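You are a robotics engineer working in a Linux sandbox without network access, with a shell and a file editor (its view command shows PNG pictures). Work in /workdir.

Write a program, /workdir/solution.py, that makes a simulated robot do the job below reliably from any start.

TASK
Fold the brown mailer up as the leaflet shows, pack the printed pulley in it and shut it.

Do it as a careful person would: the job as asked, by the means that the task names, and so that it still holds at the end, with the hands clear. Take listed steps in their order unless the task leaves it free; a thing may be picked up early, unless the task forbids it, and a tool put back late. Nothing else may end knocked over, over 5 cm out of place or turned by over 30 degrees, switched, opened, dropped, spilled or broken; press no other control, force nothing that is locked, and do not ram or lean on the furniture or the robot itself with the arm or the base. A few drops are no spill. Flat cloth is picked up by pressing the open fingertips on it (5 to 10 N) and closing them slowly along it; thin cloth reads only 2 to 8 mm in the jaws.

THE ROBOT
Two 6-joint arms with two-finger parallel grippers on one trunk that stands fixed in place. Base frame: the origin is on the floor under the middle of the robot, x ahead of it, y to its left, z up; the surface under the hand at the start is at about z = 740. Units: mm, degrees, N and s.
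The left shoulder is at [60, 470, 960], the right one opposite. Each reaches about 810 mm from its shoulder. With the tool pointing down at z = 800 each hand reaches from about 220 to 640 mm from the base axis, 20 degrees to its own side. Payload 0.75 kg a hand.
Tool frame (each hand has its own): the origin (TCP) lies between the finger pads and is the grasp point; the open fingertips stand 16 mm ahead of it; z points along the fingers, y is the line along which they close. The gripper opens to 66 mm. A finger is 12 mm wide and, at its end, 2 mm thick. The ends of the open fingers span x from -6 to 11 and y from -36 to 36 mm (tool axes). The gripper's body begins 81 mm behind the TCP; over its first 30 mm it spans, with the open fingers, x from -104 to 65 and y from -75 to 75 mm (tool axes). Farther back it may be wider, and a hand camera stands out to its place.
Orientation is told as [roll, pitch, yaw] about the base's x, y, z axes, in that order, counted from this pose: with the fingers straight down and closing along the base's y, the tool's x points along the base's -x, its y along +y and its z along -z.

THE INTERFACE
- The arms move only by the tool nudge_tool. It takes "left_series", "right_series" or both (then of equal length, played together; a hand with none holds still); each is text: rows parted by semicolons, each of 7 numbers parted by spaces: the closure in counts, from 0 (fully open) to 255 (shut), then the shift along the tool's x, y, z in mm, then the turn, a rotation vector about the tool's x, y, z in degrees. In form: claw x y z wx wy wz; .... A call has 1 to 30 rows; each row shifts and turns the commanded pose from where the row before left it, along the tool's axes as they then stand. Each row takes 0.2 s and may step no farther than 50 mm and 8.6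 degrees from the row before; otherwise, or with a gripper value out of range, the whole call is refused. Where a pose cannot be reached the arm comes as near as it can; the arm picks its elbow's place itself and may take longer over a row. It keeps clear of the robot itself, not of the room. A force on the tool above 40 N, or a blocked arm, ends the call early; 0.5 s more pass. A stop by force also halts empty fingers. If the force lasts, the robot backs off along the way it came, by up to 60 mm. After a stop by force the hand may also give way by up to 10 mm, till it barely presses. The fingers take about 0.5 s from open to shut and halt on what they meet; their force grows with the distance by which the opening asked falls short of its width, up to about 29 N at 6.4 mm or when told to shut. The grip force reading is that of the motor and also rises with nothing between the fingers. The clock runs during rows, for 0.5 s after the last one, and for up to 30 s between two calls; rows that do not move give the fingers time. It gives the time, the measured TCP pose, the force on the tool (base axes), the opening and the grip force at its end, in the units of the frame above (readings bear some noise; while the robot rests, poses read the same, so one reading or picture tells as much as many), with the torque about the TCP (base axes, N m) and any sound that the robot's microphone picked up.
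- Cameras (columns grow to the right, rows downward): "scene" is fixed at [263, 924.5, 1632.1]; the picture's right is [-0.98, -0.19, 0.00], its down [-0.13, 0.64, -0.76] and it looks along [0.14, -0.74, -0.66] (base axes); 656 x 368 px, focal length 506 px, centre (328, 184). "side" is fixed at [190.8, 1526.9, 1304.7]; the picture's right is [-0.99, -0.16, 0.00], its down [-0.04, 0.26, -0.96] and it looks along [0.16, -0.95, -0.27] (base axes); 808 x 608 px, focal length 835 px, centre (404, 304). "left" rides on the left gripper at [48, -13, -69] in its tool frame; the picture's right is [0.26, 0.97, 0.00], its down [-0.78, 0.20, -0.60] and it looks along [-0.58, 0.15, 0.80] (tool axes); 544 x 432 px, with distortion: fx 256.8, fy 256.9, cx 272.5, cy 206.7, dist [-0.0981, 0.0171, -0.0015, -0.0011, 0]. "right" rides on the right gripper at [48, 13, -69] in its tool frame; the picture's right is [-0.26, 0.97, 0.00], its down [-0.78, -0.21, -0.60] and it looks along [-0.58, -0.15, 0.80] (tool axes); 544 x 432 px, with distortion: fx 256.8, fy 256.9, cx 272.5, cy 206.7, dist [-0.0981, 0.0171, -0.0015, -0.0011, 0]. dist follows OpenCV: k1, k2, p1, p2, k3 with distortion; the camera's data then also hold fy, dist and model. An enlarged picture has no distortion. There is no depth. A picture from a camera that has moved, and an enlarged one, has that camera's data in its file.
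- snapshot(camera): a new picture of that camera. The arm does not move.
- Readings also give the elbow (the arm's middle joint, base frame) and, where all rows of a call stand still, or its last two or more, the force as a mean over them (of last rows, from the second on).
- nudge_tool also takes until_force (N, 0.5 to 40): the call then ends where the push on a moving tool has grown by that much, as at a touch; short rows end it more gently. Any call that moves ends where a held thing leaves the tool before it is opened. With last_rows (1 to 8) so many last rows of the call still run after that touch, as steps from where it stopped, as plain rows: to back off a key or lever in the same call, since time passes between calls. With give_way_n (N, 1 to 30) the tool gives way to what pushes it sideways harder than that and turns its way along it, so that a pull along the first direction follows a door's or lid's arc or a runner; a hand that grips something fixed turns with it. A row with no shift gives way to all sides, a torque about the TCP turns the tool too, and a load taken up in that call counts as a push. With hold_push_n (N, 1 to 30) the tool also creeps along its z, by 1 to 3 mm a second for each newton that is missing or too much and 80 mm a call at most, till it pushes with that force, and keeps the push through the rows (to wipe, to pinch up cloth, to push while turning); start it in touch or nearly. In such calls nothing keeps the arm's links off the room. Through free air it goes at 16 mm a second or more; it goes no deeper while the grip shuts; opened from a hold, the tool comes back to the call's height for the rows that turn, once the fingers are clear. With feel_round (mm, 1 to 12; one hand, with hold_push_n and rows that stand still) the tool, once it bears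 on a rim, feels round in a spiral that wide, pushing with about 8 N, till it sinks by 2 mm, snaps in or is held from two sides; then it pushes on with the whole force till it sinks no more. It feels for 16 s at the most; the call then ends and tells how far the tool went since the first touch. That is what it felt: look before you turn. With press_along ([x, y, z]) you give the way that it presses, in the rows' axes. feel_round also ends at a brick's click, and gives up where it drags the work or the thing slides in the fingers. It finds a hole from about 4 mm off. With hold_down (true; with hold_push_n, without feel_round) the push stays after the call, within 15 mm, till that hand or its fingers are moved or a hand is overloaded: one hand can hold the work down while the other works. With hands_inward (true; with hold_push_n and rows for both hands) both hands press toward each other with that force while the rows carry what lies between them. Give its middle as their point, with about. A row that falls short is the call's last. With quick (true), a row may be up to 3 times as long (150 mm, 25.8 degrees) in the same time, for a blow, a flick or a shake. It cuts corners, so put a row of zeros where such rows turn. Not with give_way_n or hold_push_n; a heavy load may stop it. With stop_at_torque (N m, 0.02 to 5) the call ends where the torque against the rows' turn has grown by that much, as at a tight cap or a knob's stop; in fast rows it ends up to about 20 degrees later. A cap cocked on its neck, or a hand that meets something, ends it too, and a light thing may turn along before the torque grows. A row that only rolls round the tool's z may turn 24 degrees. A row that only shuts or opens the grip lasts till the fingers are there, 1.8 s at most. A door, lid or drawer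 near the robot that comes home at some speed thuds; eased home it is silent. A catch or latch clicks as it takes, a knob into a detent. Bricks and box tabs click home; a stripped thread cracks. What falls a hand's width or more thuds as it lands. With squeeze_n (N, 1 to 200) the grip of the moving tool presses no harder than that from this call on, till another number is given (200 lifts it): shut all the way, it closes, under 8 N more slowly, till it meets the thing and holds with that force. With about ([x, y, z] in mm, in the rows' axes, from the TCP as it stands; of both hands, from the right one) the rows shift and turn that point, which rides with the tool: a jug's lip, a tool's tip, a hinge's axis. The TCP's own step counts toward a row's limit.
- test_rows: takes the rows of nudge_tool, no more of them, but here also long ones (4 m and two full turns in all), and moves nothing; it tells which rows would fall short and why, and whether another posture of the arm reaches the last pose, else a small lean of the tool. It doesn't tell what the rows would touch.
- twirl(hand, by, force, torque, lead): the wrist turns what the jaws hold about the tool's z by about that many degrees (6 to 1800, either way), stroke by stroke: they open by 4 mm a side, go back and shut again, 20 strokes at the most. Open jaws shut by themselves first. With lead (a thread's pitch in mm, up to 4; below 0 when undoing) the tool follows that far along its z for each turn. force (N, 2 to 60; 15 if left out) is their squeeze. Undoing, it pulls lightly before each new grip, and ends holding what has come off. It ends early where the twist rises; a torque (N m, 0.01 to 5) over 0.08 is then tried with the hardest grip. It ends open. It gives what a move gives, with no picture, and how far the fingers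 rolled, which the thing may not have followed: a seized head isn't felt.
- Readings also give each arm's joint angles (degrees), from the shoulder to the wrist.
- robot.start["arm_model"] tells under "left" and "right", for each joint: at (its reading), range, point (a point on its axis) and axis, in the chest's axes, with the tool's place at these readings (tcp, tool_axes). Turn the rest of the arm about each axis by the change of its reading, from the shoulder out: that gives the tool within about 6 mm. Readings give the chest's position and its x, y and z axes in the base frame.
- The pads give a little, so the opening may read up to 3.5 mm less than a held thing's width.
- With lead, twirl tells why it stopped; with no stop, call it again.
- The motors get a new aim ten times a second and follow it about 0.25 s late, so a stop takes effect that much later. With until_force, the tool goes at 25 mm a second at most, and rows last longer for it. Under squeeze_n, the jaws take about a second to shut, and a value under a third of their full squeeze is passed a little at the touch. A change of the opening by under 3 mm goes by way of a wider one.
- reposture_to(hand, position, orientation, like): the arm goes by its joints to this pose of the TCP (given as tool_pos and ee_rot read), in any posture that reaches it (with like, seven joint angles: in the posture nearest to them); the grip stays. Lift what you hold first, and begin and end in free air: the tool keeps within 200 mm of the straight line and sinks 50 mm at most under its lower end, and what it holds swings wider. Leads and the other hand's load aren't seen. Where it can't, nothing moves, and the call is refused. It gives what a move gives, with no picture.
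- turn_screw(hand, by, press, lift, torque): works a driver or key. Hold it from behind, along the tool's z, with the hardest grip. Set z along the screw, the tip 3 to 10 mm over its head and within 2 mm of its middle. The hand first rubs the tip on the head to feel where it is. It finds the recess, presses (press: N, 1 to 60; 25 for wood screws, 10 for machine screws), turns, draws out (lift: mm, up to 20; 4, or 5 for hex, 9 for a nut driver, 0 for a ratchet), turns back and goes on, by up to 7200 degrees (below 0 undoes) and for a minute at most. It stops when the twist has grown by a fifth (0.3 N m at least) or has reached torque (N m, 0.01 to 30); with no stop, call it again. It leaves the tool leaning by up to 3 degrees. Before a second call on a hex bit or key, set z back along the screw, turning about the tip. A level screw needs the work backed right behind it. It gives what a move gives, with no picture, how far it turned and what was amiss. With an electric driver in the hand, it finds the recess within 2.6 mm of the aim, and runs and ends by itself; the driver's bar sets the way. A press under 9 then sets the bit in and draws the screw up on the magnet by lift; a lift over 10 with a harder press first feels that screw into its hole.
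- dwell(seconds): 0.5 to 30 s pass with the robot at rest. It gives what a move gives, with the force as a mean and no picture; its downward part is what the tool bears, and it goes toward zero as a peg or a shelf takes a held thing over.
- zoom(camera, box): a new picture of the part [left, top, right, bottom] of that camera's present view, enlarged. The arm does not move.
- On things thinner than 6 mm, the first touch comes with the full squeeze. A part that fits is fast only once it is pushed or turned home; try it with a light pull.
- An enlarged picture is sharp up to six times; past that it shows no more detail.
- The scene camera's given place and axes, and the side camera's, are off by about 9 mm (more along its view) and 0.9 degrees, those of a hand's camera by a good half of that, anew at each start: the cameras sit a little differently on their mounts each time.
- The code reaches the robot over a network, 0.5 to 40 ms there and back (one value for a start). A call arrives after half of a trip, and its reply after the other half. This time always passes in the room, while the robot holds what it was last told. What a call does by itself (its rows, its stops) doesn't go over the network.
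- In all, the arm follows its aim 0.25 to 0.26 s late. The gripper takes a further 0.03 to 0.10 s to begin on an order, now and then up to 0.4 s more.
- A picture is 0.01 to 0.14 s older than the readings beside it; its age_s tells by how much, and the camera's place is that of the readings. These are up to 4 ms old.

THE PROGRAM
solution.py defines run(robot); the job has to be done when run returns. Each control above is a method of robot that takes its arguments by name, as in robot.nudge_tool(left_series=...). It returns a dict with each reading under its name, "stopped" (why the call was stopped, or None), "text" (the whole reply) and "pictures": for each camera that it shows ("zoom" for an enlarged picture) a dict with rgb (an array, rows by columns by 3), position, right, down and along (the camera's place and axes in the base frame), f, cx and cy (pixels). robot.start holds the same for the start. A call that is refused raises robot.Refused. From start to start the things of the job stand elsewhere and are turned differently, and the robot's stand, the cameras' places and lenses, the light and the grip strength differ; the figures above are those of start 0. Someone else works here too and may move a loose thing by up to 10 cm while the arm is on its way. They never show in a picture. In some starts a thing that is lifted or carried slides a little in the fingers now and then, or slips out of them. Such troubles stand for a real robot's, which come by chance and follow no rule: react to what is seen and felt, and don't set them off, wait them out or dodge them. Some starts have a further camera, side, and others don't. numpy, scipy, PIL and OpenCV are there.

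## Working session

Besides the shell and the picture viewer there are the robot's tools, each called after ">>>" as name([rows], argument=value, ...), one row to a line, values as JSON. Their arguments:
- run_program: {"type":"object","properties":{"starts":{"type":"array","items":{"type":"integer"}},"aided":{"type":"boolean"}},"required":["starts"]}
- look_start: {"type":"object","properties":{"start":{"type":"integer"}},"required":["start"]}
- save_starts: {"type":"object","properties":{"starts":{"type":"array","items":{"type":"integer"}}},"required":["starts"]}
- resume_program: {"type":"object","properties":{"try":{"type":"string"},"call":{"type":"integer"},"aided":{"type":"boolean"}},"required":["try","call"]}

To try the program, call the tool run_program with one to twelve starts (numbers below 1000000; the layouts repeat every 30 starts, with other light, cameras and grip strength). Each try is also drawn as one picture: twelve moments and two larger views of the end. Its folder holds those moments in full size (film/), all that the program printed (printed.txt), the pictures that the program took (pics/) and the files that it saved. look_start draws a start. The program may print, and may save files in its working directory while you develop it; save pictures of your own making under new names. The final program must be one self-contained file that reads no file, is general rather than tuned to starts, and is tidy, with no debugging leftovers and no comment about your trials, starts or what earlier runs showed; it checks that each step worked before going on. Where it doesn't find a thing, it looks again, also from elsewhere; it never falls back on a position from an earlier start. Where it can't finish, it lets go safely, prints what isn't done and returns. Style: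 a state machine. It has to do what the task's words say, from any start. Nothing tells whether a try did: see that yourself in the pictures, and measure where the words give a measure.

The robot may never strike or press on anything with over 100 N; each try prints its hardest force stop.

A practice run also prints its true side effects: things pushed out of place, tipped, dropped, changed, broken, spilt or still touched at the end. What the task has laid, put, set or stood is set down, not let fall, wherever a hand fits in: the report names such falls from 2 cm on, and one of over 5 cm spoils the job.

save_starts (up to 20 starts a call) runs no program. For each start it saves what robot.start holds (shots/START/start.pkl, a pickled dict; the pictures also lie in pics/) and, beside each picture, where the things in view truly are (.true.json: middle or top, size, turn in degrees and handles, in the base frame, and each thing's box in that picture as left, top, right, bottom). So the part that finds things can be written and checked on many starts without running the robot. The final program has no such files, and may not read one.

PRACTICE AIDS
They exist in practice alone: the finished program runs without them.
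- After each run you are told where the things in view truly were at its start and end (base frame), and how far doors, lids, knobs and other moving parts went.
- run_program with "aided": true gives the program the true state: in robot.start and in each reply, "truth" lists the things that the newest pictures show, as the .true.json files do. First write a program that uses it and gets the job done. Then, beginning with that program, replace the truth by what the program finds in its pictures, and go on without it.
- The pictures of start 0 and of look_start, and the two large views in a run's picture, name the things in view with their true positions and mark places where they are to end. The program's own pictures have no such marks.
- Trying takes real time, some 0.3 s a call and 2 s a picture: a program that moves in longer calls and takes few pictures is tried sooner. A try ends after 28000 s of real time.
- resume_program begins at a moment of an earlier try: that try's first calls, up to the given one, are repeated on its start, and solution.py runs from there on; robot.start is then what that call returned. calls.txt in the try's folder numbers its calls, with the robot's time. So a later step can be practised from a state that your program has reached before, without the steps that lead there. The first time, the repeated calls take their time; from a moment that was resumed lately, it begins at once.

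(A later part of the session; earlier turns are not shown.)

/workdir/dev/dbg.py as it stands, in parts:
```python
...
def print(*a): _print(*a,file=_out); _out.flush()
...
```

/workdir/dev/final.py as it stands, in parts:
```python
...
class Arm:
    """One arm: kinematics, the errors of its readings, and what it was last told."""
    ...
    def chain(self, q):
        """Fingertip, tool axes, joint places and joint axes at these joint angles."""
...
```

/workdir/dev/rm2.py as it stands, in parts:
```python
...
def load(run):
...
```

```bash
cd /workdir; for s in 5 17 9; do echo "== $s"; grep -h '^STEP\|^INJ\|^Trouble\|^Not\|^The\|^FAIL' runs/095_start$s/out.txt | tr '\n' ';' | sed 's/STEP //g'; echo; done; echo == 13; grep -h '^STEP\|^INJ\|^Trouble\|^Not\|^The\|^FAIL\|^LOOK' runs/095_start13/out.txt | cut -c1-200 | head -50
```

```text
== 5
move the mailer within reach;INJECT (-60, 70, 0);Trouble: stopped in row 5 (left hand): the force on the tool passed its limit at 40 N (the readings are from after the stop); the commanded pose is now the measured one;move the mailer within reach;look the mailer over;lift a front ear;raise the front wall;fold the front wall;lift a back ear;INJECT (40, -50, 8);fold the back wall;Trouble: the left back ear is not in the grip;lift a back ear;fold the back wall;fold the right ears;Trouble: right hand out of reach, approached as far as the arm can;fold the right ears;Trouble: right hand out of reach, approached as far as the arm can;Trouble: right hand out of reach, approached as far as the arm can;Trouble: right hand out of reach, approached as far as the arm can;Trouble: right hand out of reach, approached as far as the arm can;Trouble: right hand out of reach, approached as far as the arm can;Trouble: right hand out of reach, approached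 as far as the arm can;Trouble: right hand out of reach, approached as far as the arm can;Trouble: right hand out of reach, approached as far as the arm can;fold the right ears;fold the left ears;straighten the walls;roll the left side;roll the right side;fold the right wing;fold the left wing;pack the pulley;INJECT pulley;INJECT drop;Trouble: injected drop;pack the pulley;fold the flap;shut the lid;The mailer is folded and shut, with the pulley in it.;
== 17
move the mailer within reach;look the mailer over;lift a front ear;raise the front wall;fold the front wall;INJECT (0, 80, 0);fold the front wall;lift a back ear;fold the back wall;fold the right ears;fold the left ears;straighten the walls;roll the left side;roll the right side;fold the right wing;fold the left wing;pack the pulley;INJECT (-40, -60, 0);fold the flap;shut the lid;INJECT (30, 60, 0);Trouble: the hand that held the mailer slid off;move the mailer within reach;shut the lid;The mailer is folded and shut, with the pulley in it.;
== 9
move the mailer within reach;look the mailer over;INJECT (60, 60, 10);lift a front ear;raise the front wall;fold the front wall;lift a back ear;fold the back wall;fold the right ears;fold the left ears;straighten the walls;roll the left side;roll the right side;fold the right wing;INJECT (-30, 70, 0);Trouble: the right wing is not in the grip;fold the right wing;fold the left wing;pack the pulley;INJECT pulley;INJECT drop;Trouble: injected drop;fold the flap;shut the lid;The mailer is folded and shut, with the pulley in it.;
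== 13
STEP move the mailer within reach
LOOK #40 1.00 (367 -22 -4)  | err [-2.1 2.9 1.3] 
STEP look the mailer over
LOOK #49 1.00 (369 -23 -4)  | err [0.0 0.0 1.4] 
STEP lift a front ear
INJECT (0, -80, 0)
LOOK #61 1.00 (370 -23 -4) lfe=5 | err [0.0 0.0 1.3] 
LOOK #64 1.00 (370 -23 -4) lfe=-1 | err [0.0 0.0 1.4] 
STEP raise the front wall
Trouble: the left front ear is not in the grip
LOOK #79 0.99 (368 -29 -3) F=5 lfe=-0 | err [0.0 0.0 1.1] F=5!1
STEP lift a front ear
LOOK #102 1.00 (368 -28 -3) lfe=24 | err [0.0 0.0 1.1] 
STEP raise the front wall
LOOK #115 1.00 (369 -28 -3) F=17 lfe=10 | err [-0.3 -0.5 1.0] 
STEP fold the front wall
LOOK #135 0.98 (374 -28 -5) F=83 lfe=-2 | err [0.7 -0.7 1.4] 
STEP lift a back ear
LOOK #155 0.98 (374 -28 -5) lbe=17 | err [0.1 -0.3 1.3] 
STEP fold the back wall
LOOK #188 0.97 (375 -26 -4) B=86 lid=2 lbe=-3 rbe=-14 | err [-0.6 -0.2 0.9] 
STEP fold the right ears
LOOK #219 0.97 (378 -27 -3) rfe=83 rbe=84 | err [-0.6 -0.4 1.5] 
STEP fold the left ears
LOOK #250 0.98 (380 -26 -4) lfe=80 lbe=83 | err [-0.2 -0.6 1.2] 
STEP straighten the walls
LOOK #263 0.99 (382 -26 -4) B=89 | err [0.6 -0.3 1.0] 
STEP roll the left side
INJECT (50, 40, 0)
Trouble: the front wall is not in the grip
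LOOK #283 0.42 (463 -15 -15) F=71 lo=98 lt=103 li=88 | err [72 4 -0.0] lo=98!1 lt=103!-1 li=88!0 B=91!-1
LOOK #286 0.43 (466 -13 -15) lo=102 lt=29 li=101 lw=-17 rw=-34 | err [75 6 -0.2] flap=-4!38 lo=102!1 lt=29!-1 li=101!0 rw=-34!-1 B=86!-1
LOOK #289 0.43 (470 -4 -15) lid=-13 lo=93 lt=105 li=-3 rw=-8 | err [79 15 0.3] lo=93!1 lt=105!-1 B=80!-1
Trouble: the mailer is not to be seen
LOOK #297 0.43 (465 -7 -15) lid=9 flap=8 rfe=83 lo=104 lt=104 li=90 lw=1 | err [74 12 -0.1] lo=104!1 lt=104!-1 li=90!0 B=87!-1
LOOK #300 0.45 (467 -8 -15) flap=-2 lo=104 lt=105 li=90 lw=-14 rw=-43 | err [76 12 -0.1] flap=-2!38 lo=104!1 lt=105!-1 li=90!0 rw=-43!-1 B=92!-1
LOOK #303 0.42 (469 -8 -15) lo=87 lt=105 li=0 rw=2 | err [78 12 0.3] lo=87!1 lt=105!-1 B=88!-1
Trouble: the mailer is not to be seen
LOOK #311 0.43 (465 -11 -15) lo=102 lt=106 li=91 | err [74 8 -0.3] lo=102!1 lt=106!-1 li=91!0 B=92!-1
LOOK #314 0.45 (468 -8 -15) lo=106 lt=28 li=100 lw=-22 rw=-47 | err [77 11 -0.1] flap=-4!38 lo=106!1 lt=28!-1 li=100!0 rw=-47!-1 B=95!-1
LOOK #317 0.42 (469 -9 -15) lo=86 lt=35 li=104 rw=3 | err [78 11 0.3] lo=86!1 lt=35!-1 li=104!0 lw=-26!-1 B=91!-1
Trouble: the mailer is not to be seen
LOOK #325 0.42 (463 -16 -15) rfe=81 lo=98 lt=103 li=88 lw=1 | err [72 4 -0.1] lo=98!1 lt=103!-1 li=88!0 B=90!-1
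LOOK #328 0.43 (466 -15 -15) lo=101 lt=24 li=101 lw=-12 rw=-35 | err [75 5 -0.2] flap=1!38 lo=101!1 lt=24!-1 li=101!0 rw=-35!-1 B=86!-1
LOOK #331 0.44 (475 12 -15) lid=1 lo=100 lt=104 li=92 lw=-25 rw=-2 | err [84 31 0.3] lo=100!1 lt=104!-1 li=92!0 lw=-25!-1 B=83!-1
Trouble: the mailer is not to be seen
LOOK #339 0.44 (465 -9 -15) lo=101 lt=105 li=89 lw=-1 | err [74 11 -0.1] lo=101!1 lt=105!-1 li=89!0 B=89!-1
LOOK #342 0.45 (468 -7 -15) lid=-4 lo=105 lt=104 li=9 lw=-21 rw=-47 | err [77 12 0.0] flap=-6!38 lo=105!1 lt=104!-1 rw=-47!-1 B=97!-1
LOOK #345 0.41 (475 14 -15) B=81 lid=8 lbe=86 lo=99 lt=6 li=-2 rw=-6 | err [84 33 0.2] lo=99!1 lw=-24!-1 B=81!-1
Trouble: the mailer is not to be seen
```

View /workdir/runs/095_start13/film.png

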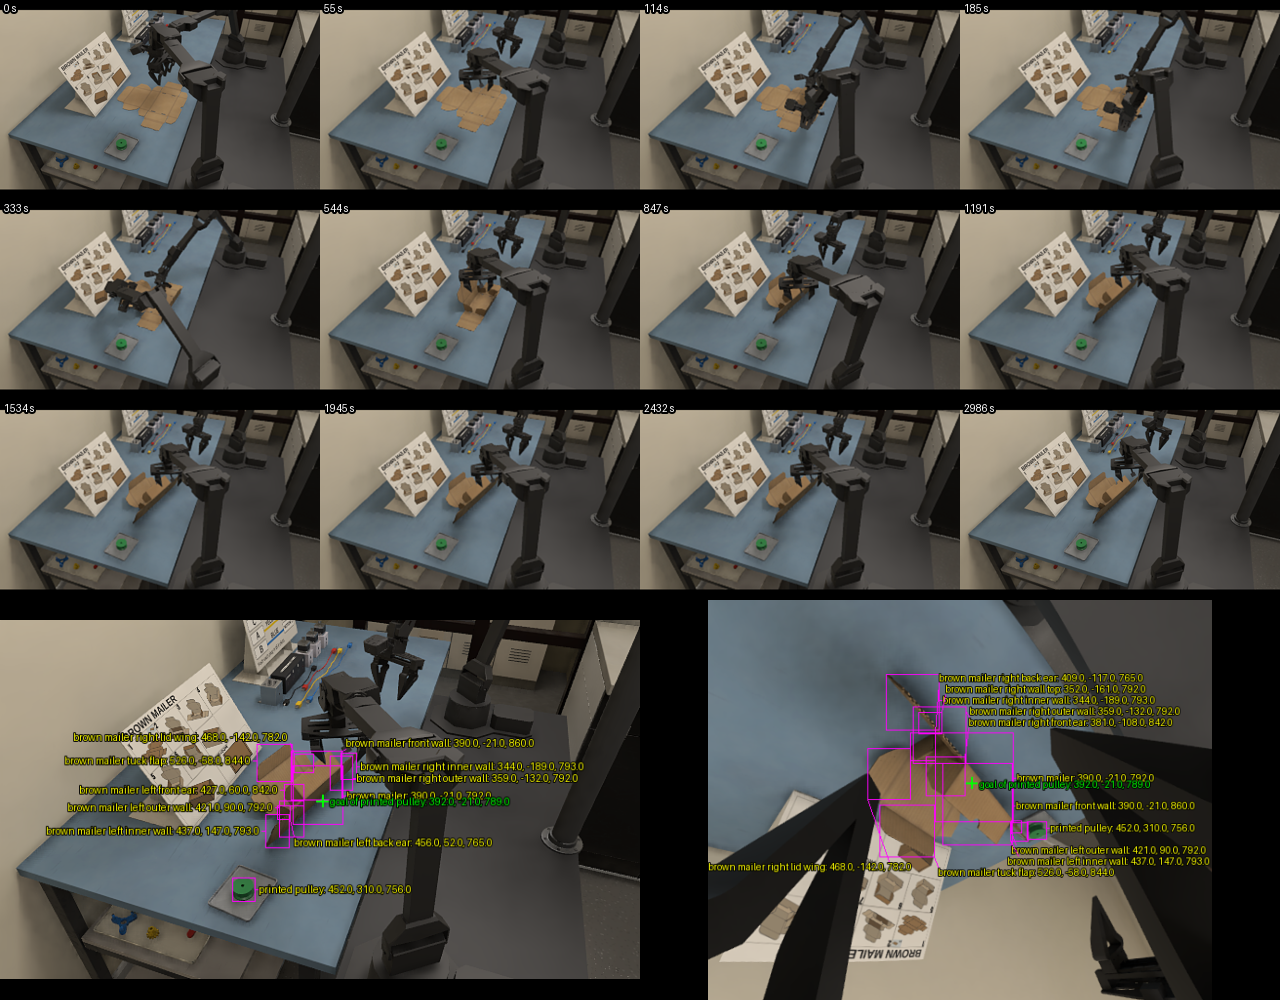

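```bash
cd /workdir; cp dev/old/v64/final.py solution.py; awk '/STEP lift a back ear/{f=1} f{print} /STEP fold the left ears/{exit}' runs/095_start5/out.txt | grep -v '^   f\[' | cut -c1-170 | head -70; tail -4 runs/095_start13/out.txt | cut -c1-300
```

```text
STEP lift a back ear
INJECT (40, -50, 8)
   table 2.1506476941204937 #124 L [75 110 15] lag [0.7 -0.5 -3] box 364,-18,-7 t0 
   edge [-37 -40 5] #125 L [39 65 18] lag [37 39 -3] box 364,-16,-7 t0 
   0 #125 L [39 65 18] lag [37 39 -3] 
   released #126 L [77 120 18] lag [-1.2 -0.8 2.6] 
LOOK #129 0.99 (356 -7 -7) lbe=-1 | err [-0.1 -0.8 0.2] lfe=18!-3
LOOK #132 0.98 (355 -7 -7) lbe=-2 | err [-0.4 -1.2 0.3] 
STEP fold the back wall
   grip 0 #137 L [78 97 25] lag [-1.7 2.7 -3] 
Trouble: the left back ear is not in the grip
LOOK #147 0.99 (353 -12 -7) B=-1 lid=0 lbe=-1 | err [-0.0 -0.2 0.5] 
STEP lift a back ear
   table 0.04915501498157937 #156 L [75 110 13] lag [1.3 0.2 -1.0] box 361,-21,-7 t0 
   edge [-3 -4 0.7] #157 L [73 101 13] lag [3 2.7 -0.7] 
   74 #166 L [71 67 62] lag [5 19 -13] box 361,-22,-7 t0 lbe=74
   released #167 L [74 80 66] lag [2.1 1.4 3] box 360,-22,-7 t0 lbe=35
LOOK #170 0.99 (351 -12 -6) lbe=33 | err [-0.6 -0.3 0.8] 
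STEP fold the back wall
   grip 2 #175 L [79 98 23] lag [-2.6 1.1 -1.1] box 361,-21,-7 t0 lbe=56
   raised #176 L [57 99 34] lag [-2.0 -0.1 -2.2] B=43 lid=-2
   flat #180 L [58 119 51] lag [0.2 0.1 1.8] box 360,-21,-6 t0 B=10 lbe=14
   grip 2 #187 R [141 -96 103] lag [-1.8 1.2 -0.8] box 360,-20,-6 t0 B=44 lid=7 rw=8
   85 #188 R [62 -98 134] lag [-4 2.7 -0.4] box 359,-20,-7 t0 B=80 rw=6
   held #191 R [150 -96 95] lag [-2.0 1.0 -1.4] box 362,-19,-7 t0 B=41 lid=4
   140 #192 R [-34 -97 98] lag [-6 2.5 -4] box 361,-20,-7 t0 lfe=-3 lbe=2 rw=-10 B=133
   back #199 L [2.0 153 6] lag [-2.0 1.8 -1.4] R [53 -151 135] lag [-0.9 1.5 -1.8] box 360,-20,-8 t0 B=84 lbe=-4 rw=1
LOOK #203 0.97 (352 -11 -7) B=83 lid=4 lbe=-3 rbe=-13 | err [0.2 -0.6 0.9] lfe=19!-3
STEP fold the right ears
   right back ear #218 L [2.4 154 7] lag [-2.4 1.1 -1.6] R [26 -162 42] lag [-1.5 1.5 -1.9] box 362,-22,-7 t0 rbe=82
  # 219 right hand out of reach, approached as far as the arm can row 8 (row 8: the arm would meet the robot's body; short by 12.0 mm and 0.0 degrees)
Trouble: right hand out of reach, approached as far as the arm can
LOOK #229 0.97 (353 -11 -6) rfe=0 rbe=82 | err [0.6 -0.9 0.5] lfe=18!-3
STEP fold the right ears
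  # 233 right hand out of reach, approached as far as the arm can row 1 (row 1: the arm would meet the robot's body; short by 16.0 mm and 1.0 degrees)
Trouble: right hand out of reach, approached as far as the arm can
  # 237 right hand out of reach, approached as far as the arm can row 1 (row 1: the arm would meet the robot's body; short by 17.0 mm and 0.0 degrees)
Trouble: right hand out of reach, approached as far as the arm can
  # 241 right hand out of reach, approached as far as the arm can row 1 (row 1: the arm would meet the robot's body; short by 11.0 mm and 0.0 degrees)
Trouble: right hand out of reach, approached as far as the arm can
  # 245 right hand out of reach, approached as far as the arm can row 1 (row 1: the arm would meet the robot's body; short by 11.0 mm and 0.0 degrees)
Trouble: right hand out of reach, approached as far as the arm can
  # 249 right hand out of reach, approached as far as the arm can row 1 (row 1: the arm would meet the robot's body; short by 11.0 mm and 0.0 degrees)
Trouble: right hand out of reach, approached as far as the arm can
  # 253 right hand out of reach, approached as far as the arm can row 1 (row 1: the arm would meet the robot's body; short by 10.0 mm and 0.0 degrees)
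Trouble: right hand out of reach, approached as far as the arm can
  # 257 right hand out of reach, approached as far as the arm can row 1 (row 1: the arm would meet the robot's body; short by 11.0 mm and 0.0 degrees)
Trouble: right hand out of reach, approached as far as the arm can
  # 260 right hand out of reach, approached as far as the arm can row 1 (row 1: the arm would meet the robot's body; short by 11.0 mm and 0.0 degrees)
Trouble: right hand out of reach, approached as far as the arm can
LOOK #268 0.97 (354 -11 -6) rfe=0 rbe=82 | err [-0.2 -0.4 1.0] lfe=17!-3
STEP fold the right ears
   right front ear #283 L [1.8 152 7] lag [-1.8 2.6 -1.8] R [-26 -159 41] lag [0.6 -0.8 -1.4] rfe=85
LOOK #286 0.93 (358 -12 -5) rfe=83 rbe=83 | err [-0.1 -0.6 0.5] lfe=23!-3
STEP fold the left ears
LOOK #594 0.46 (468 -7 -15) B=99 lid=-9 lbe=99 lo=105 lt=84 li=107 lw=-23 rw=-47 | err [77 13 -0.1] flap=-4!38 lo=105!1 lt=84!-1 li=107!0 rw=-47!-1 B=99!-1
LOOK #597 0.44 (471 -1 -14) B=89 lid=-21 lbe=88 lo=95 lt=5 li=-5 lw=3 rw=-13 | err [80 18 0.5] lo=95!1 B=89!-1
Trouble: the mailer is not to be seen
Not done: move the mailer within reach, roll the left side, roll the right side, fold the right wing, fold the left wing, pack the pulley, fold the flap, shut the lid
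```

```bash
cd /workdir; cat dev/p1_arm.py; sed -n 278,300p dev/p5_job.py
```

```text
"""Folds the roll-end mailer as its leaflet shows, packs the pulley in it and shuts it.

The job is a state machine (class Job):

    begin -> survey -> plan -> choose -> act -> look -> choose -> ... -> end
    trouble in any state -> recover -> begin        too many troubles -> give_up

choose picks the first step that the pictures do not show as done, so a step that failed is done again.
Units are mm, degrees and N.
"""

import re
from collections import Counter
from contextlib import suppress
from itertools import product

import cv2
import numpy as np
from scipy.ndimage import map_coordinates
from scipy.optimize import least_squares
from scipy.spatial.transform import Rotation

# ---------------------------------------------------------------- geometry helpers

HANDS = ("left", "right")
SIDE = {"left": 1, "right": -1}
OTHER = {"left": "right", "right": "left"}
TABLE_Z = 740.0
UP = np.array([0.0, 0.0, 1.0])
TOOL_DOWN = np.diag([-1.0, 1.0, -1.0])


def vec(*values):
    return np.array(values, float)


def unit(v):
    return np.asarray(v, float) / np.linalg.norm(v)


def cosd(a):
    return np.cos(np.radians(a))


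def sind(a):
    return np.sin(np.radians(a))


def cross(a, b):
    return a[..., [1, 2, 0]] * b[..., [2, 0, 1]] - a[..., [2, 0, 1]] * b[..., [1, 2, 0]]


def turn(rotvec):
    """Rotation matrix of a rotation vector in degrees."""
    w = np.radians(np.asarray(rotvec, float))
    angle = np.sqrt(w @ w)
    if angle < 1e-12:
        return np.eye(3)
    x, y, z = w / angle
    k = np.array([[0, -z, y], [z, 0, -x], [-y, x, 0]])
    return np.eye(3) + np.sin(angle) * k + (1 - np.cos(angle)) * k @ k


def turned(matrices, vectors):
    return (matrices @ vectors[..., None])[..., 0]


def turn_of(matrix):
    return np.degrees(Rotation.from_matrix(matrix).as_rotvec())


def nearest_rotation(matrix):
    return Rotation.from_matrix(matrix).as_matrix()


def tool_axes(z, x=None, y=None):
    """Tool orientation with the fingers along z and its x (or y) as near as can be to the given one."""
    z = unit(z)
    if x is None:
        x = cross(np.asarray(y, float), z)
    x = np.asarray(x, float)
    x = unit(x - z * (x @ z))
    return np.column_stack([x, cross(z, x), z])


# ---------------------------------------------------------------- arms

TIP = vec(4.0, 0.0, 15.5)                       # middle of the fingertips, tool frame
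WRIST_TO_TIP = vec(4.0, 0.0, 215.5)
REACH = 585.0                                   # from the shoulder to the wrist, with a margin
JOINTS = [0, 1, 3, 4, 5, 6]                     # the third reading is no real joint
STIFFNESS = vec(43, 265, 227, 78, 37, 10.4)     # N m per radian
FRICTION_LAG = vec(0.30, 0.60, 0.50, 0.15, 0.17, 0.35)   # degrees
SAG = vec(0, 0.125, 0.125, 0.6, 0.8, 0)         # degrees per N m of the arm's own weight
LINK_MASS = vec(0.8, 0.8, 0.3, 0.4, 0.7)
# Spread of the unknowns: joint zeros, shift and tilt of the arm's foot, flex under its weight.
ERROR_SPREAD = vec(1, 1, 1, 3, 3, 4, 4, 4, 2, 0.4, 0.4, 0.1, 0.001, 0.08, 0.15, 0.4, 0.4, 0.001)


def claw_for(opening):
    return int(round(np.clip(255 * (1 - opening / 66), 0, 255)))


class Arm:
    """One arm: kinematics, the errors of its readings, and what it was last told."""

    def __init__(self, name, start):
        model = start["arm_model"][name]
        chest = vec(0, 0, round(start["chest position"][2]))
        self.name = name
        self.zero = np.array(model["at"])[JOINTS]
        self.limits = np.array(model["range"])[JOINTS]
        self.points = np.array(model["point"])[JOINTS] + chest
        self.axes = np.array([unit(a) for a in np.array(model["axis"])[JOINTS]])
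        self.tool = nearest_rotation(np.array(model["tool_axes"]).T)
        self.tip = np.array(model["tcp"]) + chest + self.tool @ TIP
        self.shoulder = self.points[1]
        self.errors = np.zeros(len(ERROR_SPREAD))
        self.mount, self.mount_share = None, 0
        self.q = self.zero.copy()
        self.read(start)
        self.claw = claw_for(self.opening)
        self.adopt_reading()
        self.trim = np.zeros(6)

    def chain(self, q):
        """Fingertip, tool axes, joint places and joint axes at these joint angles."""
        rot, shift, points, axes = np.eye(3), np.zeros(3), [], []
        for point, axis, angle in zip(self.points, self.axes, q - self.zero):
            points.append(rot @ point + shift)
            axes.append(rot @ axis)
            rot = rot @ turn(axis * angle)
            shift = points[-1] - rot @ point
        return rot @ self.tip + shift, rot @ self.tool, np.array(points), np.array(axes)

    @staticmethod
    def weight_torque(tip, rot, points, axes):
        centres = np.vstack([(points[1:5] + points[2:6]) / 2, tip - rot @ vec(14, 0, 115)])
        carried = np.triu(np.ones((6, 5)), -1) * LINK_MASS
        lever = carried @ centres - carried.sum(1)[:, None] * points
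        return 9.81e-3 * (cross(lever, -UP) * axes).sum(1)

    def true_pose(self, q, errors=None):
        """Where fingertip and tool really are when the joints read q."""
        e = self.errors if errors is None else errors
        tip, rot = self.chain(q + e[:6] + e[12:] * self.weight_torque(*self.chain(q)))[:2]
        tilt = turn(e[9:12])
        return self.shoulder + tilt @ (tip - self.shoulder) + e[6:9], tilt @ rot

    def learn(self, errors):
        self.errors = errors
        self.aim = self.true_pose(self.aim_q)

    def camera_pose(self, q, errors=None):
        tip, rot = self.true_pose(q, errors)
        return tip + rot @ (self.mount[0] - TIP), rot @ self.mount[1]

    def solve(self, tip, rot, q, pose_of=None):
        """Joint readings near q that give this pose, and how far short they fall (mm)."""
        pose_of = pose_of or self.true_pose
        for _ in range(40):
            at, axes_at = pose_of(q)[:2]
            miss = np.r_[tip - at, 200 * np.radians(turn_of(rot @ axes_at.T))]
            if np.linalg.norm(miss) < 0.03:
                break
            at, _, points, axes = self.chain(q)
            jac = np.r_[cross(axes, at - points).T, 200 * axes.T]
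            step = np.degrees(np.linalg.solve(jac.T @ jac + 20 * np.eye(6), jac.T @ miss))
            q = np.clip(q + step * min(1, 15 / np.abs(step).max()), *self.limits.T)
        return q, np.linalg.norm(miss)

    def stretch(self, tip, rot):
        """How far the arm has to reach; below the shoulder it does not get as far."""
        wrist = tip - rot @ WRIST_TO_TIP - self.shoulder
        return np.linalg.norm(wrist) + 0.25 * max(-wrist[2], 0)

    def within_reach(self, tip, rot):
        """These tool axes, leaned toward the shoulder as far as the arm needs to reach tip."""
        for _ in range(80):
            if self.stretch(tip, rot) < REACH:
                break
            rot = turn(unit(cross(rot[:, 2], tip - self.shoulder))) @ rot
        return rot

    def way_round(self, start, goal):
        """Poses on the straight line between two poses, the wrist turning within its limits."""
        q0 = self.solve(start.tip, self.within_reach(start.tip, start.rot), self.aim_q)[0]
        rot = self.within_reach(goal.tip, goal.rot)
        found = [self.solve(goal.tip, rot, np.r_[q0[:3], 0, 60, roll]) for roll in (-110, 0, 110)]
        q1 = min(found, key=lambda f: f[1] + (f[0][4] < 0))[0]
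        count = int(np.abs(q1 - q0)[3:].max() // 30) + 1
        return [Pose(start.tip + (goal.tip - start.tip) * f, self.true_pose(q0 + (q1 - q0) * f)[1], goal.opening)
                for f in np.arange(1, count) / count] + [goal]

    def read(self, reply):
        n = self.name
        self.read_rot = Rotation.from_euler("xyz", reply[n + "_ee_rot"], degrees=True).as_matrix() @ TOOL_DOWN
        self.read_tcp = np.array(reply[n + "_tool_pos"], float)
        self.q = np.array(reply[n + "_joint angles"], float)[JOINTS]
        self.opening = reply[n + "_opening"]

    def adopt_reading(self):
        """After a stop the robot takes the measured pose as its command."""
        at, axes_at = self.chain(self.q - SAG * self.weight_torque(*self.chain(self.q)))[:2]
        self.command = (at - axes_at @ TIP, axes_at)
        self.aim_q = self.q.copy()
        self.aim = self.true_pose(self.q)
        self.slack = np.zeros(6)
        self.push = np.zeros(3)

    @property
    def pose(self):
        return self.true_pose(self.q)

    @property
    def felt(self):
        """The force that the fingertip exerts, from how far the soft joints lag behind their aim."""
        at, _, points, axes = self.chain(self.q)
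        levers = cross(axes, at - points)
        give = levers.T @ (levers / STIFFNESS[:, None]) / 1000 + 0.5 * np.eye(3)
        return self.push + np.linalg.solve(give, self.aim[0] - self.pose[0])

    def row_to(self, tip, rot, claw, push):
        """The row that brings the fingertip to this pose, pushing with this force (N)."""
        q, _ = self.solve(tip, rot, self.aim_q)
        self.slack = np.clip(self.slack + (q - self.aim_q) / 0.08, -1, 1)
        at, axes_at, points, axes = self.chain(q)
        torque = cross(axes, at - points) @ push / 1000
        lead = (FRICTION_LAG * self.slack - SAG * self.weight_torque(at, axes_at, points, axes)
                + np.degrees(torque / STIFFNESS) + self.trim)
        at, axes_at = self.chain(np.clip(q + lead, *(self.limits + vec(0.5, -0.5)).T))[:2]
        tcp = at - axes_at @ TIP
        last_tcp, last_rot = self.command
        step = np.round(np.r_[last_rot.T @ (tcp - last_tcp), turn_of(last_rot.T @ axes_at)], 3)
        step[3:] *= min(1, 8.55 / (np.linalg.norm(step[3:]) + 1e-9))
        self.command = (tcp, last_rot @ turn(step[3:]))
        self.aim, self.aim_q, self.claw, self.push = (tip, rot), q, claw, push
        return "%d " % claw + " ".join("%.3f" % s for s in step)


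class Trouble(Exception):
    """A step did not go as planned."""


class Pose:
    """Aim for a hand: fingertip, tool axes, opening (mm) and push (N); None keeps what it was."""

    def __init__(self, tip=None, rot=None, opening=None, push=None):
        self.tip, self.rot, self.opening, self.push = tip, rot, opening, push


class Body:
    """Moves both hands through fingertip poses in the room's true coordinates."""

    def __init__(self, robot):
        self.robot = robot
        self.arms = {h: Arm(h, robot.start) for h in HANDS}
        self.reply, self.clicks = robot.start, 0

    def take(self, reply):
        self.reply = reply
        self.clicks += str(reply.get("heard")).count("click")
        for arm in self.arms.values():
            arm.read(reply)

    def reposture(self, hand, tcp, rot, **options):
        """Takes a hand by its joints to this pose, as the robot itself reads it."""
        angles = Rotation.from_matrix(rot @ TOOL_DOWN).as_euler("xyz", degrees=True)
        self.take(self.robot.reposture_to(hand=hand, position=tcp.tolist(), orientation=angles.tolist(), **options))
        arm = self.arms[hand]
        arm.adopt_reading()
        if not self.reply["stopped"]:
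            arm.command = (tcp, rot)

    def anchor(self):
        """A stop leaves the commanded poses only roughly known, so they are set anew where the hands are."""
        for hand, arm in self.arms.items():
            arm.adopt_reading()
            with suppress(self.robot.Refused):
                self.reposture(hand, *arm.command, like=self.reply[hand + "_joint angles"]); note('anchored', hand, self.reply["stopped"])

    def move(self, ways, step=25.0, rest=0, **options):
        """Plays each hand's poses, leg by leg together."""
        ways = {h: w if isinstance(w, list) else [w] for h, w in ways.items()}
        rows = {h: [] for h in ways}
        last = {h: (*self.arms[h].aim, self.arms[h].claw, self.arms[h].push) for h in ways}
        for leg in range(max(map(len, ways.values()))):
            goal, count = {}, 1
            for h, way in ways.items():
                p = way[leg] if leg < len(way) else Pose()
                wanted = (p.tip, p.rot, None if p.opening is None else claw_for(p.opening), p.push)
                tip, rot, claw, push = (old if new is None else new for old, new in zip(last[h], wanted))
                goal[h] = (tip, self.arms[h].within_reach(tip, rot), claw, push)
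                count = max(count, np.linalg.norm(goal[h][0] - last[h][0]) / step,
                            np.linalg.norm(turn_of(last[h][1].T @ goal[h][1])) / 7.5,
                            np.linalg.norm(goal[h][3] - last[h][3]) / 6)
            count = int(np.ceil(count))
            for h in ways:
                (tip0, rot0, _, push0), (tip1, rot1, claw, push1) = last[h], goal[h]
                swing = turn_of(rot0.T @ rot1)
                rows[h] += [(tip0 + (tip1 - tip0) * f, rot0 @ turn(swing * f), claw, push0 + (push1 - push0) * f)
                            for f in np.arange(1, count + 1) / count]
            last = goal
        self.play({h: r + r[-1:] * rest for h, r in rows.items()}, options)

    def play(self, rows, options):
        """Sends the rows. A jolt on a hand that only bears down is no reason to give up."""
        count = max(map(len, rows.values()))
        bearing = {h: rows.get(h, [(*arm.aim, arm.claw, arm.push)] * count)
                   for h, arm in self.arms.items() if arm.push[2] < -10}
        first = jolts = 0
        while first < count:
            series = {h + "_series": "; ".join(self.arms[h].row_to(*row) for row in r[first:first + 30])
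                      for h, r in rows.items()}
            self.take(self.robot.nudge_tool(**series, **options))
            stop, short = self.reply["stopped"], [key for key in self.reply if "out of reach" in key]
            if short and not stop:
                raise Trouble(short[0])
            if not stop:
                first += 30
                continue
            self.anchor()
            where, jolts = re.search(r"row (\d+) \((\w+) hand", stop), jolts + 1
            note('STOP', stop[:60])
            harmless = where and (self.arms[where[2]].opening > 1 if "left the tool" in stop else where[2] in bearing)
            if not harmless or jolts > 2:
                raise Trouble(stop)
            first, rows = min(first + int(where[1]), count) - 1, {**rows, **bearing}
            if any(np.linalg.norm(r[first][0] - self.arms[h].pose[0]) > 30 for h, r in rows.items()):
                raise Trouble(stop)
            rows = {h: [(*r[first][:3], r[first][3] * f) for f in (0.25, 0.5, 0.75)] + r[first:]
                    for h, r in rows.items()}
            first, count, bearing = 0, count - first + 3, {h: rows[h] for h in bearing}

    def lower(self, hand, z):
        """Lowers the hand till it bears on something, to this height at most."""
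        with suppress(Trouble):
            self.move({hand: Pose(vec(*self.arms[hand].aim[0][:2], z))}, 4, until_force=8)

    def settle(self, hand, tolerance=0.7):
        """In free air, trims the command till the fingertip rests on its aim."""
        arm = self.arms[hand]
        for _ in range(4):
            if np.linalg.norm(arm.aim[0] - arm.pose[0]) < tolerance:
                break
            miss = arm.aim_q - arm.q
            overshot = miss * arm.slack < 0
            arm.trim = np.clip(arm.trim + np.clip(miss, -0.3, 0.3) * np.where(overshot, 0.3, 0.8), -0.6, 0.6)
            arm.slack = np.where(np.abs(miss) > 0.07, np.sign(miss), arm.slack)
            self.move({hand: Pose()})
        self.go(hand, on_wing(85, 150, 60))
        self.box = box.folded({"back": 82, raiser + " back ear": 0}); rep('back')

    def fold_ears(self, hand):
        self.hold_side(OTHER[hand])
        for wall in ("back", "front"):
            if self.box.angles["%s %s ear" % (hand, wall)] <= EAR_IN:
                self.fold_ear(hand, wall)

    def fold_ear(self, hand, wall):
        """Pushes an ear of this upright wall inward, far enough for it to stay."""
        box, s, e = self.box, SIDE[hand], PANELS[wall][2][0]
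        ear = hand + " " + wall + " ear"

        def behind(angle, gap=6):
            return Pose(box.folded({ear: angle}).at(e * 70, s * 124, -gap, ear), box.tool(0, s * 53, (-1, 0)), 0)

        self.travel({hand: Pose(box.at(e * 80, s * 155, 22), behind(0).rot, 0)}, 70)
        self.go(hand, behind(0, 25))
        self.follow(hand, [behind(a) for a in (15, 40, 65, 90, 110, 130, 145, 145)], 5)
        self.body.robot.dwell(seconds=3)
        self.press(hand, [Pose(push=NO_PUSH)] + [behind(a, 10) for a in (125, 100, 75, 50)])
        self.go(hand, Pose(box.at(e * 25, s * 160, 40)))
```

```bash
cd /workdir; cat > /tmp/a.py <<'E'
import pickle,sys,numpy as np
L=pickle.load(open('runs/095_start5/log.pkl','rb'))
for n,name,k,r in L:
    if n in (218,219,220,221) or 230<=n<=242 or 257<=n<=274:
        rows={h:len(k.get(h+'_series','').split(';')) if h+'_series' in k else 0 for h in('left','right')}
        print(n,name[:6],tuple(rows.values()),'L',np.round(r['left_tool_pos']).astype(int),'R',np.round(r['right_tool_pos']).astype(int),np.round(r['right_joint angles']).astype(int),[str(v)[:30] for kk,v in r.items() if 'reach' in kk])
E
python3 /tmp/a.py; grep -h '^work' runs/095_start5/out.txt; grep -l "meet the robot" runs/0[789]*/out.txt | head -20
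```

```text
218 nudge_ (0, 2) L [398 151 761] R [ 344 -190  781] [ 25  30   0 130 100  43 -66] []
219 nudge_ (0, 8) L [398 151 761] R [ 239 -172  778] [ 39  27   0 146 127  46 -85] ['row 8 (row 8: the arm would me']
220 nudge_ (6, 0) L [399 151 762] R [ 239 -172  778] [ 39  27   0 146 127  47 -85] []
221 nudge_ (5, 0) L [400 190 799] R [ 239 -172  778] [ 39  27   0 146 127  47 -85] []
230 nudge_ (16, 0) L [396 152 771] R [ 302 -187  984] [ 48  -4   0 111   3  60 -17] []
231 nudge_ (6, 0) L [397 152 761] R [ 302 -187  984] [ 48  -4   0 111   3  60 -17] []
232 nudge_ (0, 21) L [397 152 761] R [ 241 -173  765] [ 39  30   0 145 126  48 -86] []
233 nudge_ (0, 2) L [397 152 761] R [ 242 -172  765] [ 39  30   0 145 126  48 -86] ['row 1 (row 1: the arm would me']
234 nudge_ (6, 0) L [399 151 762] R [ 242 -172  765] [ 39  30   0 145 127  48 -86] []
235 nudge_ (5, 0) L [400 191 799] R [ 242 -171  765] [ 39  30   0 145 127  48 -86] []
236 nudge_ (0, 4) L [399 191 799] R [ 242 -171  764] [ 39  30   0 145 127  48 -87] []
237 nudge_ (0, 5) L [399 191 799] R [ 242 -171  764] [ 39  30   0 145 127  48 -87] ['row 1 (row 1: the arm would me']
238 nudge_ (4, 0) L [399 191 799] R [ 242 -170  764] [ 39  30   0 145 127  48 -87] []
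239 nudge_ (5, 0) L [404 228 839] R [ 242 -170  764] [ 39  30   0 144 127  48 -87] []
240 nudge_ (0, 4) L [404 229 839] R [ 242 -170  764] [ 39  30   0 144 127  48 -87] []
241 nudge_ (0, 5) L [404 229 839] R [ 242 -170  764] [ 39  30   0 144 127  48 -87] ['row 1 (row 1: the arm would me']
242 nudge_ (4, 0) L [404 229 839] R [ 242 -170  764] [ 39  30   0 144 127  48 -87] []
257 nudge_ (0, 5) L [ 420  380 1002] R [ 242 -167  770] [ 39  30   0 144 126  49 -86] ['row 1 (row 1: the arm would me']
258 nudge_ (4, 0) L [ 421  380 1002] R [ 242 -167  770] [ 39  30   0 144 126  49 -86] []
259 nudge_ (0, 4) L [ 421  380 1002] R [ 242 -167  770] [ 39  30   0 144 126  49 -86] []
260 nudge_ (0, 5) L [ 421  380 1002] R [ 242 -167  770] [ 39  30   0 144 126  49 -86] ['row 1 (row 1: the arm would me']
261 nudge_ (4, 0) L [ 421  380 1003] R [ 242 -167  770] [ 39  30   0 144 126  49 -86] []
262 nudge_ (0, 4) L [ 421  380 1003] R [ 242 -167  770] [ 39  30   0 144 126  49 -86] []
263 nudge_ (2, 2) L [ 420  379 1025] R [ 245 -170  780] [ 39  26   0 146 126  45 -84] []
264 repost (0, 0) L [328 233 972] R [ 244 -171  780] [ 39  26   0 146 126  45 -84] []
265 repost (0, 0) L [328 233 972] R [ 328 -234  966] [ 41   4   0 104   0  75  41] []
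266 nudge_ (17, 17) L [329 131 997] R [ 302 -187  984] [ 48  -4   0 111   2  60 -17] []
work [array([360, -20, -5]), array([364, -20, -5])] [503 313 744]
runs/095_start5/out.txtTraceback (most recent call last):
  File "/tmp/a.py", line 6, in <module>
    print(n,name[:6],tuple(rows.values()),'L',np.round(r['left_tool_pos']).astype(int),'R',np.round(r['right_tool_pos']).astype(int),np.round(r['right_joint angles']).astype(int),[str(v)[:30] for kk,v in r.items() if 'reach' in kk])
                                                       ~^^^^^^^^^^^^^^^^^
KeyError: 'left_tool_pos'
```

```bash
cd /workdir; cat > /tmp/b.py <<'E'
import pickle,sys,glob,numpy as np
sys.path.insert(0,'dev/old/v64')
import final as F
st=pickle.load(open(glob.glob('shots/*/start.pkl')[0],'rb'))
A={h:F.Arm(h,st) for h in F.HANDS}
print(A['right'].points.round(0).tolist(),A['right'].limits.tolist())
for d in sorted(glob.glob('runs/09[35]_*/log.pkl')+glob.glob('runs/08[4-7]_*/log.pkl')):
    L=pickle.load(open(d,'rb')); o=[]
    for h in F.HANDS:
        best=(1e9,)
        for n,name,k,r in L:
            if h+'_joint angles' not in r: continue
            q=np.array(r[h+'_joint angles'])[F.JOINTS]; tip,rot=A[h].chain(q)[:2]
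            w=tip-rot@F.WRIST_TO_TIP-A[h].shoulder
            best=min(best,(round(np.linalg.norm(w)),round(np.linalg.norm(w[:2])),n,round(q[2])))
        o.append(best)
    print(d[5:-8],o)
E
python3 /tmp/b.py; grep -n "def first_work_place" -A42 dev/p*.py | cut -d- -f3- | cut -c1-140
```

```text
[[60.0, -470.0, 912.0], [60.0, -470.0, 960.0], [118.0, -400.0, 1252.0], [247.0, -247.0, 1259.0], [311.0, -171.0, 1262.0], [310.0, -172.0, 1158.0]] [[-175.0, 175.0], [-104.0, 70.0], [2.0, 178.0], [-175.0, 175.0], [-105.0, 126.0], [-175.0, 175.0]]
084_start187 [(544, 542, 61, 64), (237, 237, 63, 145)]
085_start1020 [(311, 310, 80, 130), (235, 222, 197, 146)]
085_start121 [(304, 303, 81, 131), (260, 248, 156, 140)]
085_start127 [(418, 418, 17, 104), (168, 168, 79, 159)]
085_start138 [(307, 306, 84, 130), (232, 218, 201, 146)]
085_start187 [(417, 417, 17, 104), (173, 172, 79, 158)]
085_start4240 [(301, 301, 71, 132), (237, 223, 184, 145)]
085_start777019 [(308, 307, 67, 130), (251, 239, 148, 142)]
085_start98 [(325, 324, 92, 126), (239, 225, 167, 145)]
086_start1020 [(310, 309, 99, 130), (253, 240, 187, 142)]
086_start121 [(303, 303, 92, 131), (264, 253, 167, 139)]
086_start138 [(318, 318, 85, 128), (246, 232, 200, 143)]
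086_start153 [(319, 318, 71, 128), (255, 243, 148, 141)]
086_start187 [(420, 365, 1, 104), (174, 173, 85, 158)]
086_start4240 [(291, 291, 75, 134), (252, 239, 183, 142)]
087_start120009 [(295, 295, 72, 133), (257, 245, 148, 141)]
087_start210 [(304, 303, 82, 131), (251, 241, 183, 142)]
087_start240011 [(307, 307, 72, 130), (261, 252, 170, 140)]
087_start30004 [(302, 302, 93, 131), (249, 240, 190, 143)]
087_start3002 [(315, 314, 72, 129), (246, 237, 172, 143)]
087_start480014 [(314, 313, 73, 129), (255, 246, 172, 141)]
087_start600017 [(323, 322, 72, 127), (246, 237, 171, 143)]
087_start60005 [(313, 313, 72, 129), (236, 226, 172, 145)]
087_start900019 [(310, 310, 72, 130), (254, 242, 144, 142)]
087_start90008 [(331, 331, 94, 125), (232, 222, 193, 146)]
093_start113 [(345, 345, 105, 122), (231, 221, 205, 146)]
093_start23 [(343, 342, 102, 122), (236, 226, 219, 145)]
093_start24 [(338, 338, 100, 123), (235, 225, 199, 146)]
093_start26 [(298, 298, 71, 132), (246, 237, 168, 143)]
093_start59 [(338, 338, 414, 123), (241, 231, 184, 144)]
093_start84 [(337, 337, 117, 124), (236, 227, 217, 145)]
095_start13 [(298, 298, 72, 132), (259, 246, 181, 141)]
095_start17 [(321, 315, 245, 127), (254, 241, 173, 142)]
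095_start5 [(295, 294, 85, 133), (196, 195, 223, 153)]
095_start9 [(297, 297, 74, 132), (255, 246, 174, 141)]
dev/p3_see.py:273:def first_work_place(room, start, pulley):
    """The place where the arms reach the flat blank best without meeting other things, and how awkward it is."""
    far_edge, near_edge = EDGE_POINT[EDGE_POINT[:, 0] > 60, :2], EDGE_POINT[EDGE_POINT[:, 0] <= 60, :2]
    pressed = np.array(mirrored([(-30, 155), (76, 141)]))
    high_hands = np.array(mirrored([(205, 200), (175, 250), (130, 300)]))
    cameras = np.array(mirrored([(-85, 285), (-10, 325), (95, 285)]))
    found = []

    def from_pulley(points, places):
        return np.linalg.norm(laid_at(points, places) - pulley[:2], axis=-1)

    for yaw in range(-17, 18, 2):
        places = np.stack(np.meshgrid(np.arange(340.0, 421, 4), np.arange(-200, 201, 5), yaw), -1).reshape(-1, 3)
        x, y, _ = places.T
        s = np.array([SIDE[leading_hand(place)] for place in places])
        awkward = [(x - 364) / 14, (y + 20) / 45, (s * yaw + 5) / 5, (1 - s) / 2,
                   np.minimum(s * y + 30, 0) / 12, np.maximum(350 + 3 * s * yaw - x, 0) / 5]
        cost = np.square(awkward).sum(0)
        for points, margin, weight in ((far_edge, 6, 0.7), (near_edge, 6, 0.05), (pressed, 10, 0.5)):
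            cost += weight * lack_of_room(room, laid_at(points, places), margin).max(1)
        beside_tray = from_pulley(high_hands, places) > 100
        cost += 0.1 * (np.minimum(lack_of_room(room, laid_at(high_hands, places)), 40) * beside_tray).sum(1)
        cost += 0.1 * np.minimum(lack_of_room(room, laid_at(LOW_HANDS, places)), 30).sum(1)
        cost += 0.15 * np.maximum(50 - from_pulley(cameras, places), 0).sum(1)
        passing = from_pulley(EDGE_POINT[::7, :2], np.linspace(start, places, 5)[1:]).min((0, 2))
        cost += 0.7 * np.maximum(TRAY_HALF.mean() - passing, 0)
        found.append((places[cost.argmin()], cost.min()))
    return min(found, key=lambda f: f[1])


def last_work_place(room, first):
    """The place nearest the middle between the arms to which the box can slide once its walls are up."""
    s = SIDE[closer_hand(first)]
    axes = turn([0, 0, 5 * s])[:2, :2].T
    on_table = np.array([(68, 100), (68, 0), (68, -100), (-40, s * 100), (-54, -s * 58)]) @ axes
    way = np.linspace(first[:2], vec(364, 20 * s), 30)
    free = np.cumsum(lack_of_room(room, way[:, None] + on_table).max(1)) == 0
    return vec(*way[max(free.sum() - 1, 0)], 5 * s)


def places_aside(room, tray, start, work):
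    """Places to which the tray can slide, those first that leave the blank and the hands the most room."""
    blank = laid_at(EDGE_POINT[::3, :2], np.linspace(start, work, 6))
```

```bash
cd /workdir/dev; cat mk.py; cat e.py; ls ../runs/095_start5/ | head -40 | tr '\n' ' '; grep -n "def tool" -A6 p4_box.py; cat fin.py
```

```text
import sys,base64,pickle
o=''
for f in sys.argv[1:]:
    if f.endswith('.pkl'):
        b=open(f,'rb').read(); o+='\nSTATE=%r\n'%base64.b64encode(b); print('resume at call',pickle.loads(b)['n'])
    else: o+=open('/workdir/dev/'+f).read()
open('/workdir/solution.py','w').write(o); compile(o,'s','exec')
def exp():
    J.run(J.begin if S is None else J.choose)
TRIES_PER_STEP=4; TROUBLES_IN_ALL=6
calls.txt cp_115.pkl cp_132.pkl cp_147.pkl cp_170.pkl cp_203.pkl cp_229.pkl cp_268.pkl cp_286.pkl cp_317.pkl cp_330.pkl cp_385.pkl cp_438.pkl cp_44.pkl cp_455.pkl cp_477.pkl cp_505.pkl cp_522.pkl cp_542.pkl cp_55.pkl cp_579.pkl cp_64.pkl cp_82.pkl cp_95.pkl cp_end.pkl film film.png log.pkl out.txt pics printed.txt room.pkl solution.py views.pkl 118:    def tool(self, lean_u, lean_v, x):
119-        """Tool axes with the wrist leaning toward u and v by these degrees and x near that way."""
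120-        return self.axes @ tool_axes(-vec(*np.tan(np.radians([lean_u, lean_v])), 1), x=[*x, 0])
121-
122-    def all_frames(self):
123-        return [np.array(column) for column in zip(*map(self.frame, NAMES))]
124-
import re,ast,sys
DBG='rep|fine|note|keep|dump|looked|cp'
src=''.join(open('/workdir/dev/'+f).read() for f in 'p1_arm.py p4_box.py p2_cal.py p3_see.py p5_job.py p6_run.py'.split())
out=[]
for l in src.split('\n'):
    if re.match(r'\s*(%s)\('%DBG,l): continue
    out.append(re.sub(r'; (%s)\(.*$'%DBG,'',l).rstrip())
s=re.sub(r'\n{4,}','\n\n\n','\n'.join(out)).strip('\n')+'\n'
s=re.sub(r'\n+\n# -----------',r'\n\n\n# -----------',s)
tree=ast.parse(s)
# crude lint: undefined and unused names
import builtins
top={n.id for t in tree.body if isinstance(t,ast.Assign) for x in t.targets for n in ast.walk(x) if isinstance(n,ast.Name)}|{t.name for t in tree.body if isinstance(t,(ast.FunctionDef,ast.ClassDef))}|{a.asname or a.name for t in tree.body if isinstance(t,(ast.Import,ast.ImportFrom)) for a in t.names}
loads={n.id for n in ast.walk(tree) if isinstance(n,ast.Name) and isinstance(n.ctx,ast.Load)}
attrs={n.attr for n in ast.walk(tree) if isinstance(n,ast.Attribute) and isinstance(n.ctx,ast.Load)}
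print('unused top',top-loads-{'run'})
print('unused attrs',{n.attr for n in ast.walk(tree) if isinstance(n,ast.Attribute) and isinstance(n.ctx,ast.Store)}-attrs)
fns=[f for t in tree.body for f in ([t] if isinstance(t,ast.FunctionDef) else t.body if isinstance(t,ast.ClassDef) else []) if isinstance(f,ast.FunctionDef)]
print('unused methods',{f.name for f in fns}-attrs-loads-{'run','__init__'})
for f in fns:
    st={n.id for n in ast.walk(f) if isinstance(n,ast.Name) and isinstance(n.ctx,ast.Store)}|{a.arg for a in ast.walk(f) if isinstance(a,ast.arg)}|{g.name for g in ast.walk(f) if isinstance(g,(ast.FunctionDef,ast.ExceptHandler)) and g is not f}
    ld={n.id for n in ast.walk(f) if isinstance(n,ast.Name) and isinstance(n.ctx,ast.Load)}
    if st-ld-{'_','self'}: print(f.name,'unused',st-ld-{'_','self'})
    if ld-st-top-set(dir(builtins)): print(f.name,'UNDEFINED',ld-st-top-set(dir(builtins)))
for i,l in enumerate(s.split('\n')):
    if len(l)>120: print(i+1,len(l),l.strip()[:150])
open(sys.argv[1] if len(sys.argv)>1 else '/workdir/dev/final.py','w').write(s); print(s.count('\n'),'lines')
```

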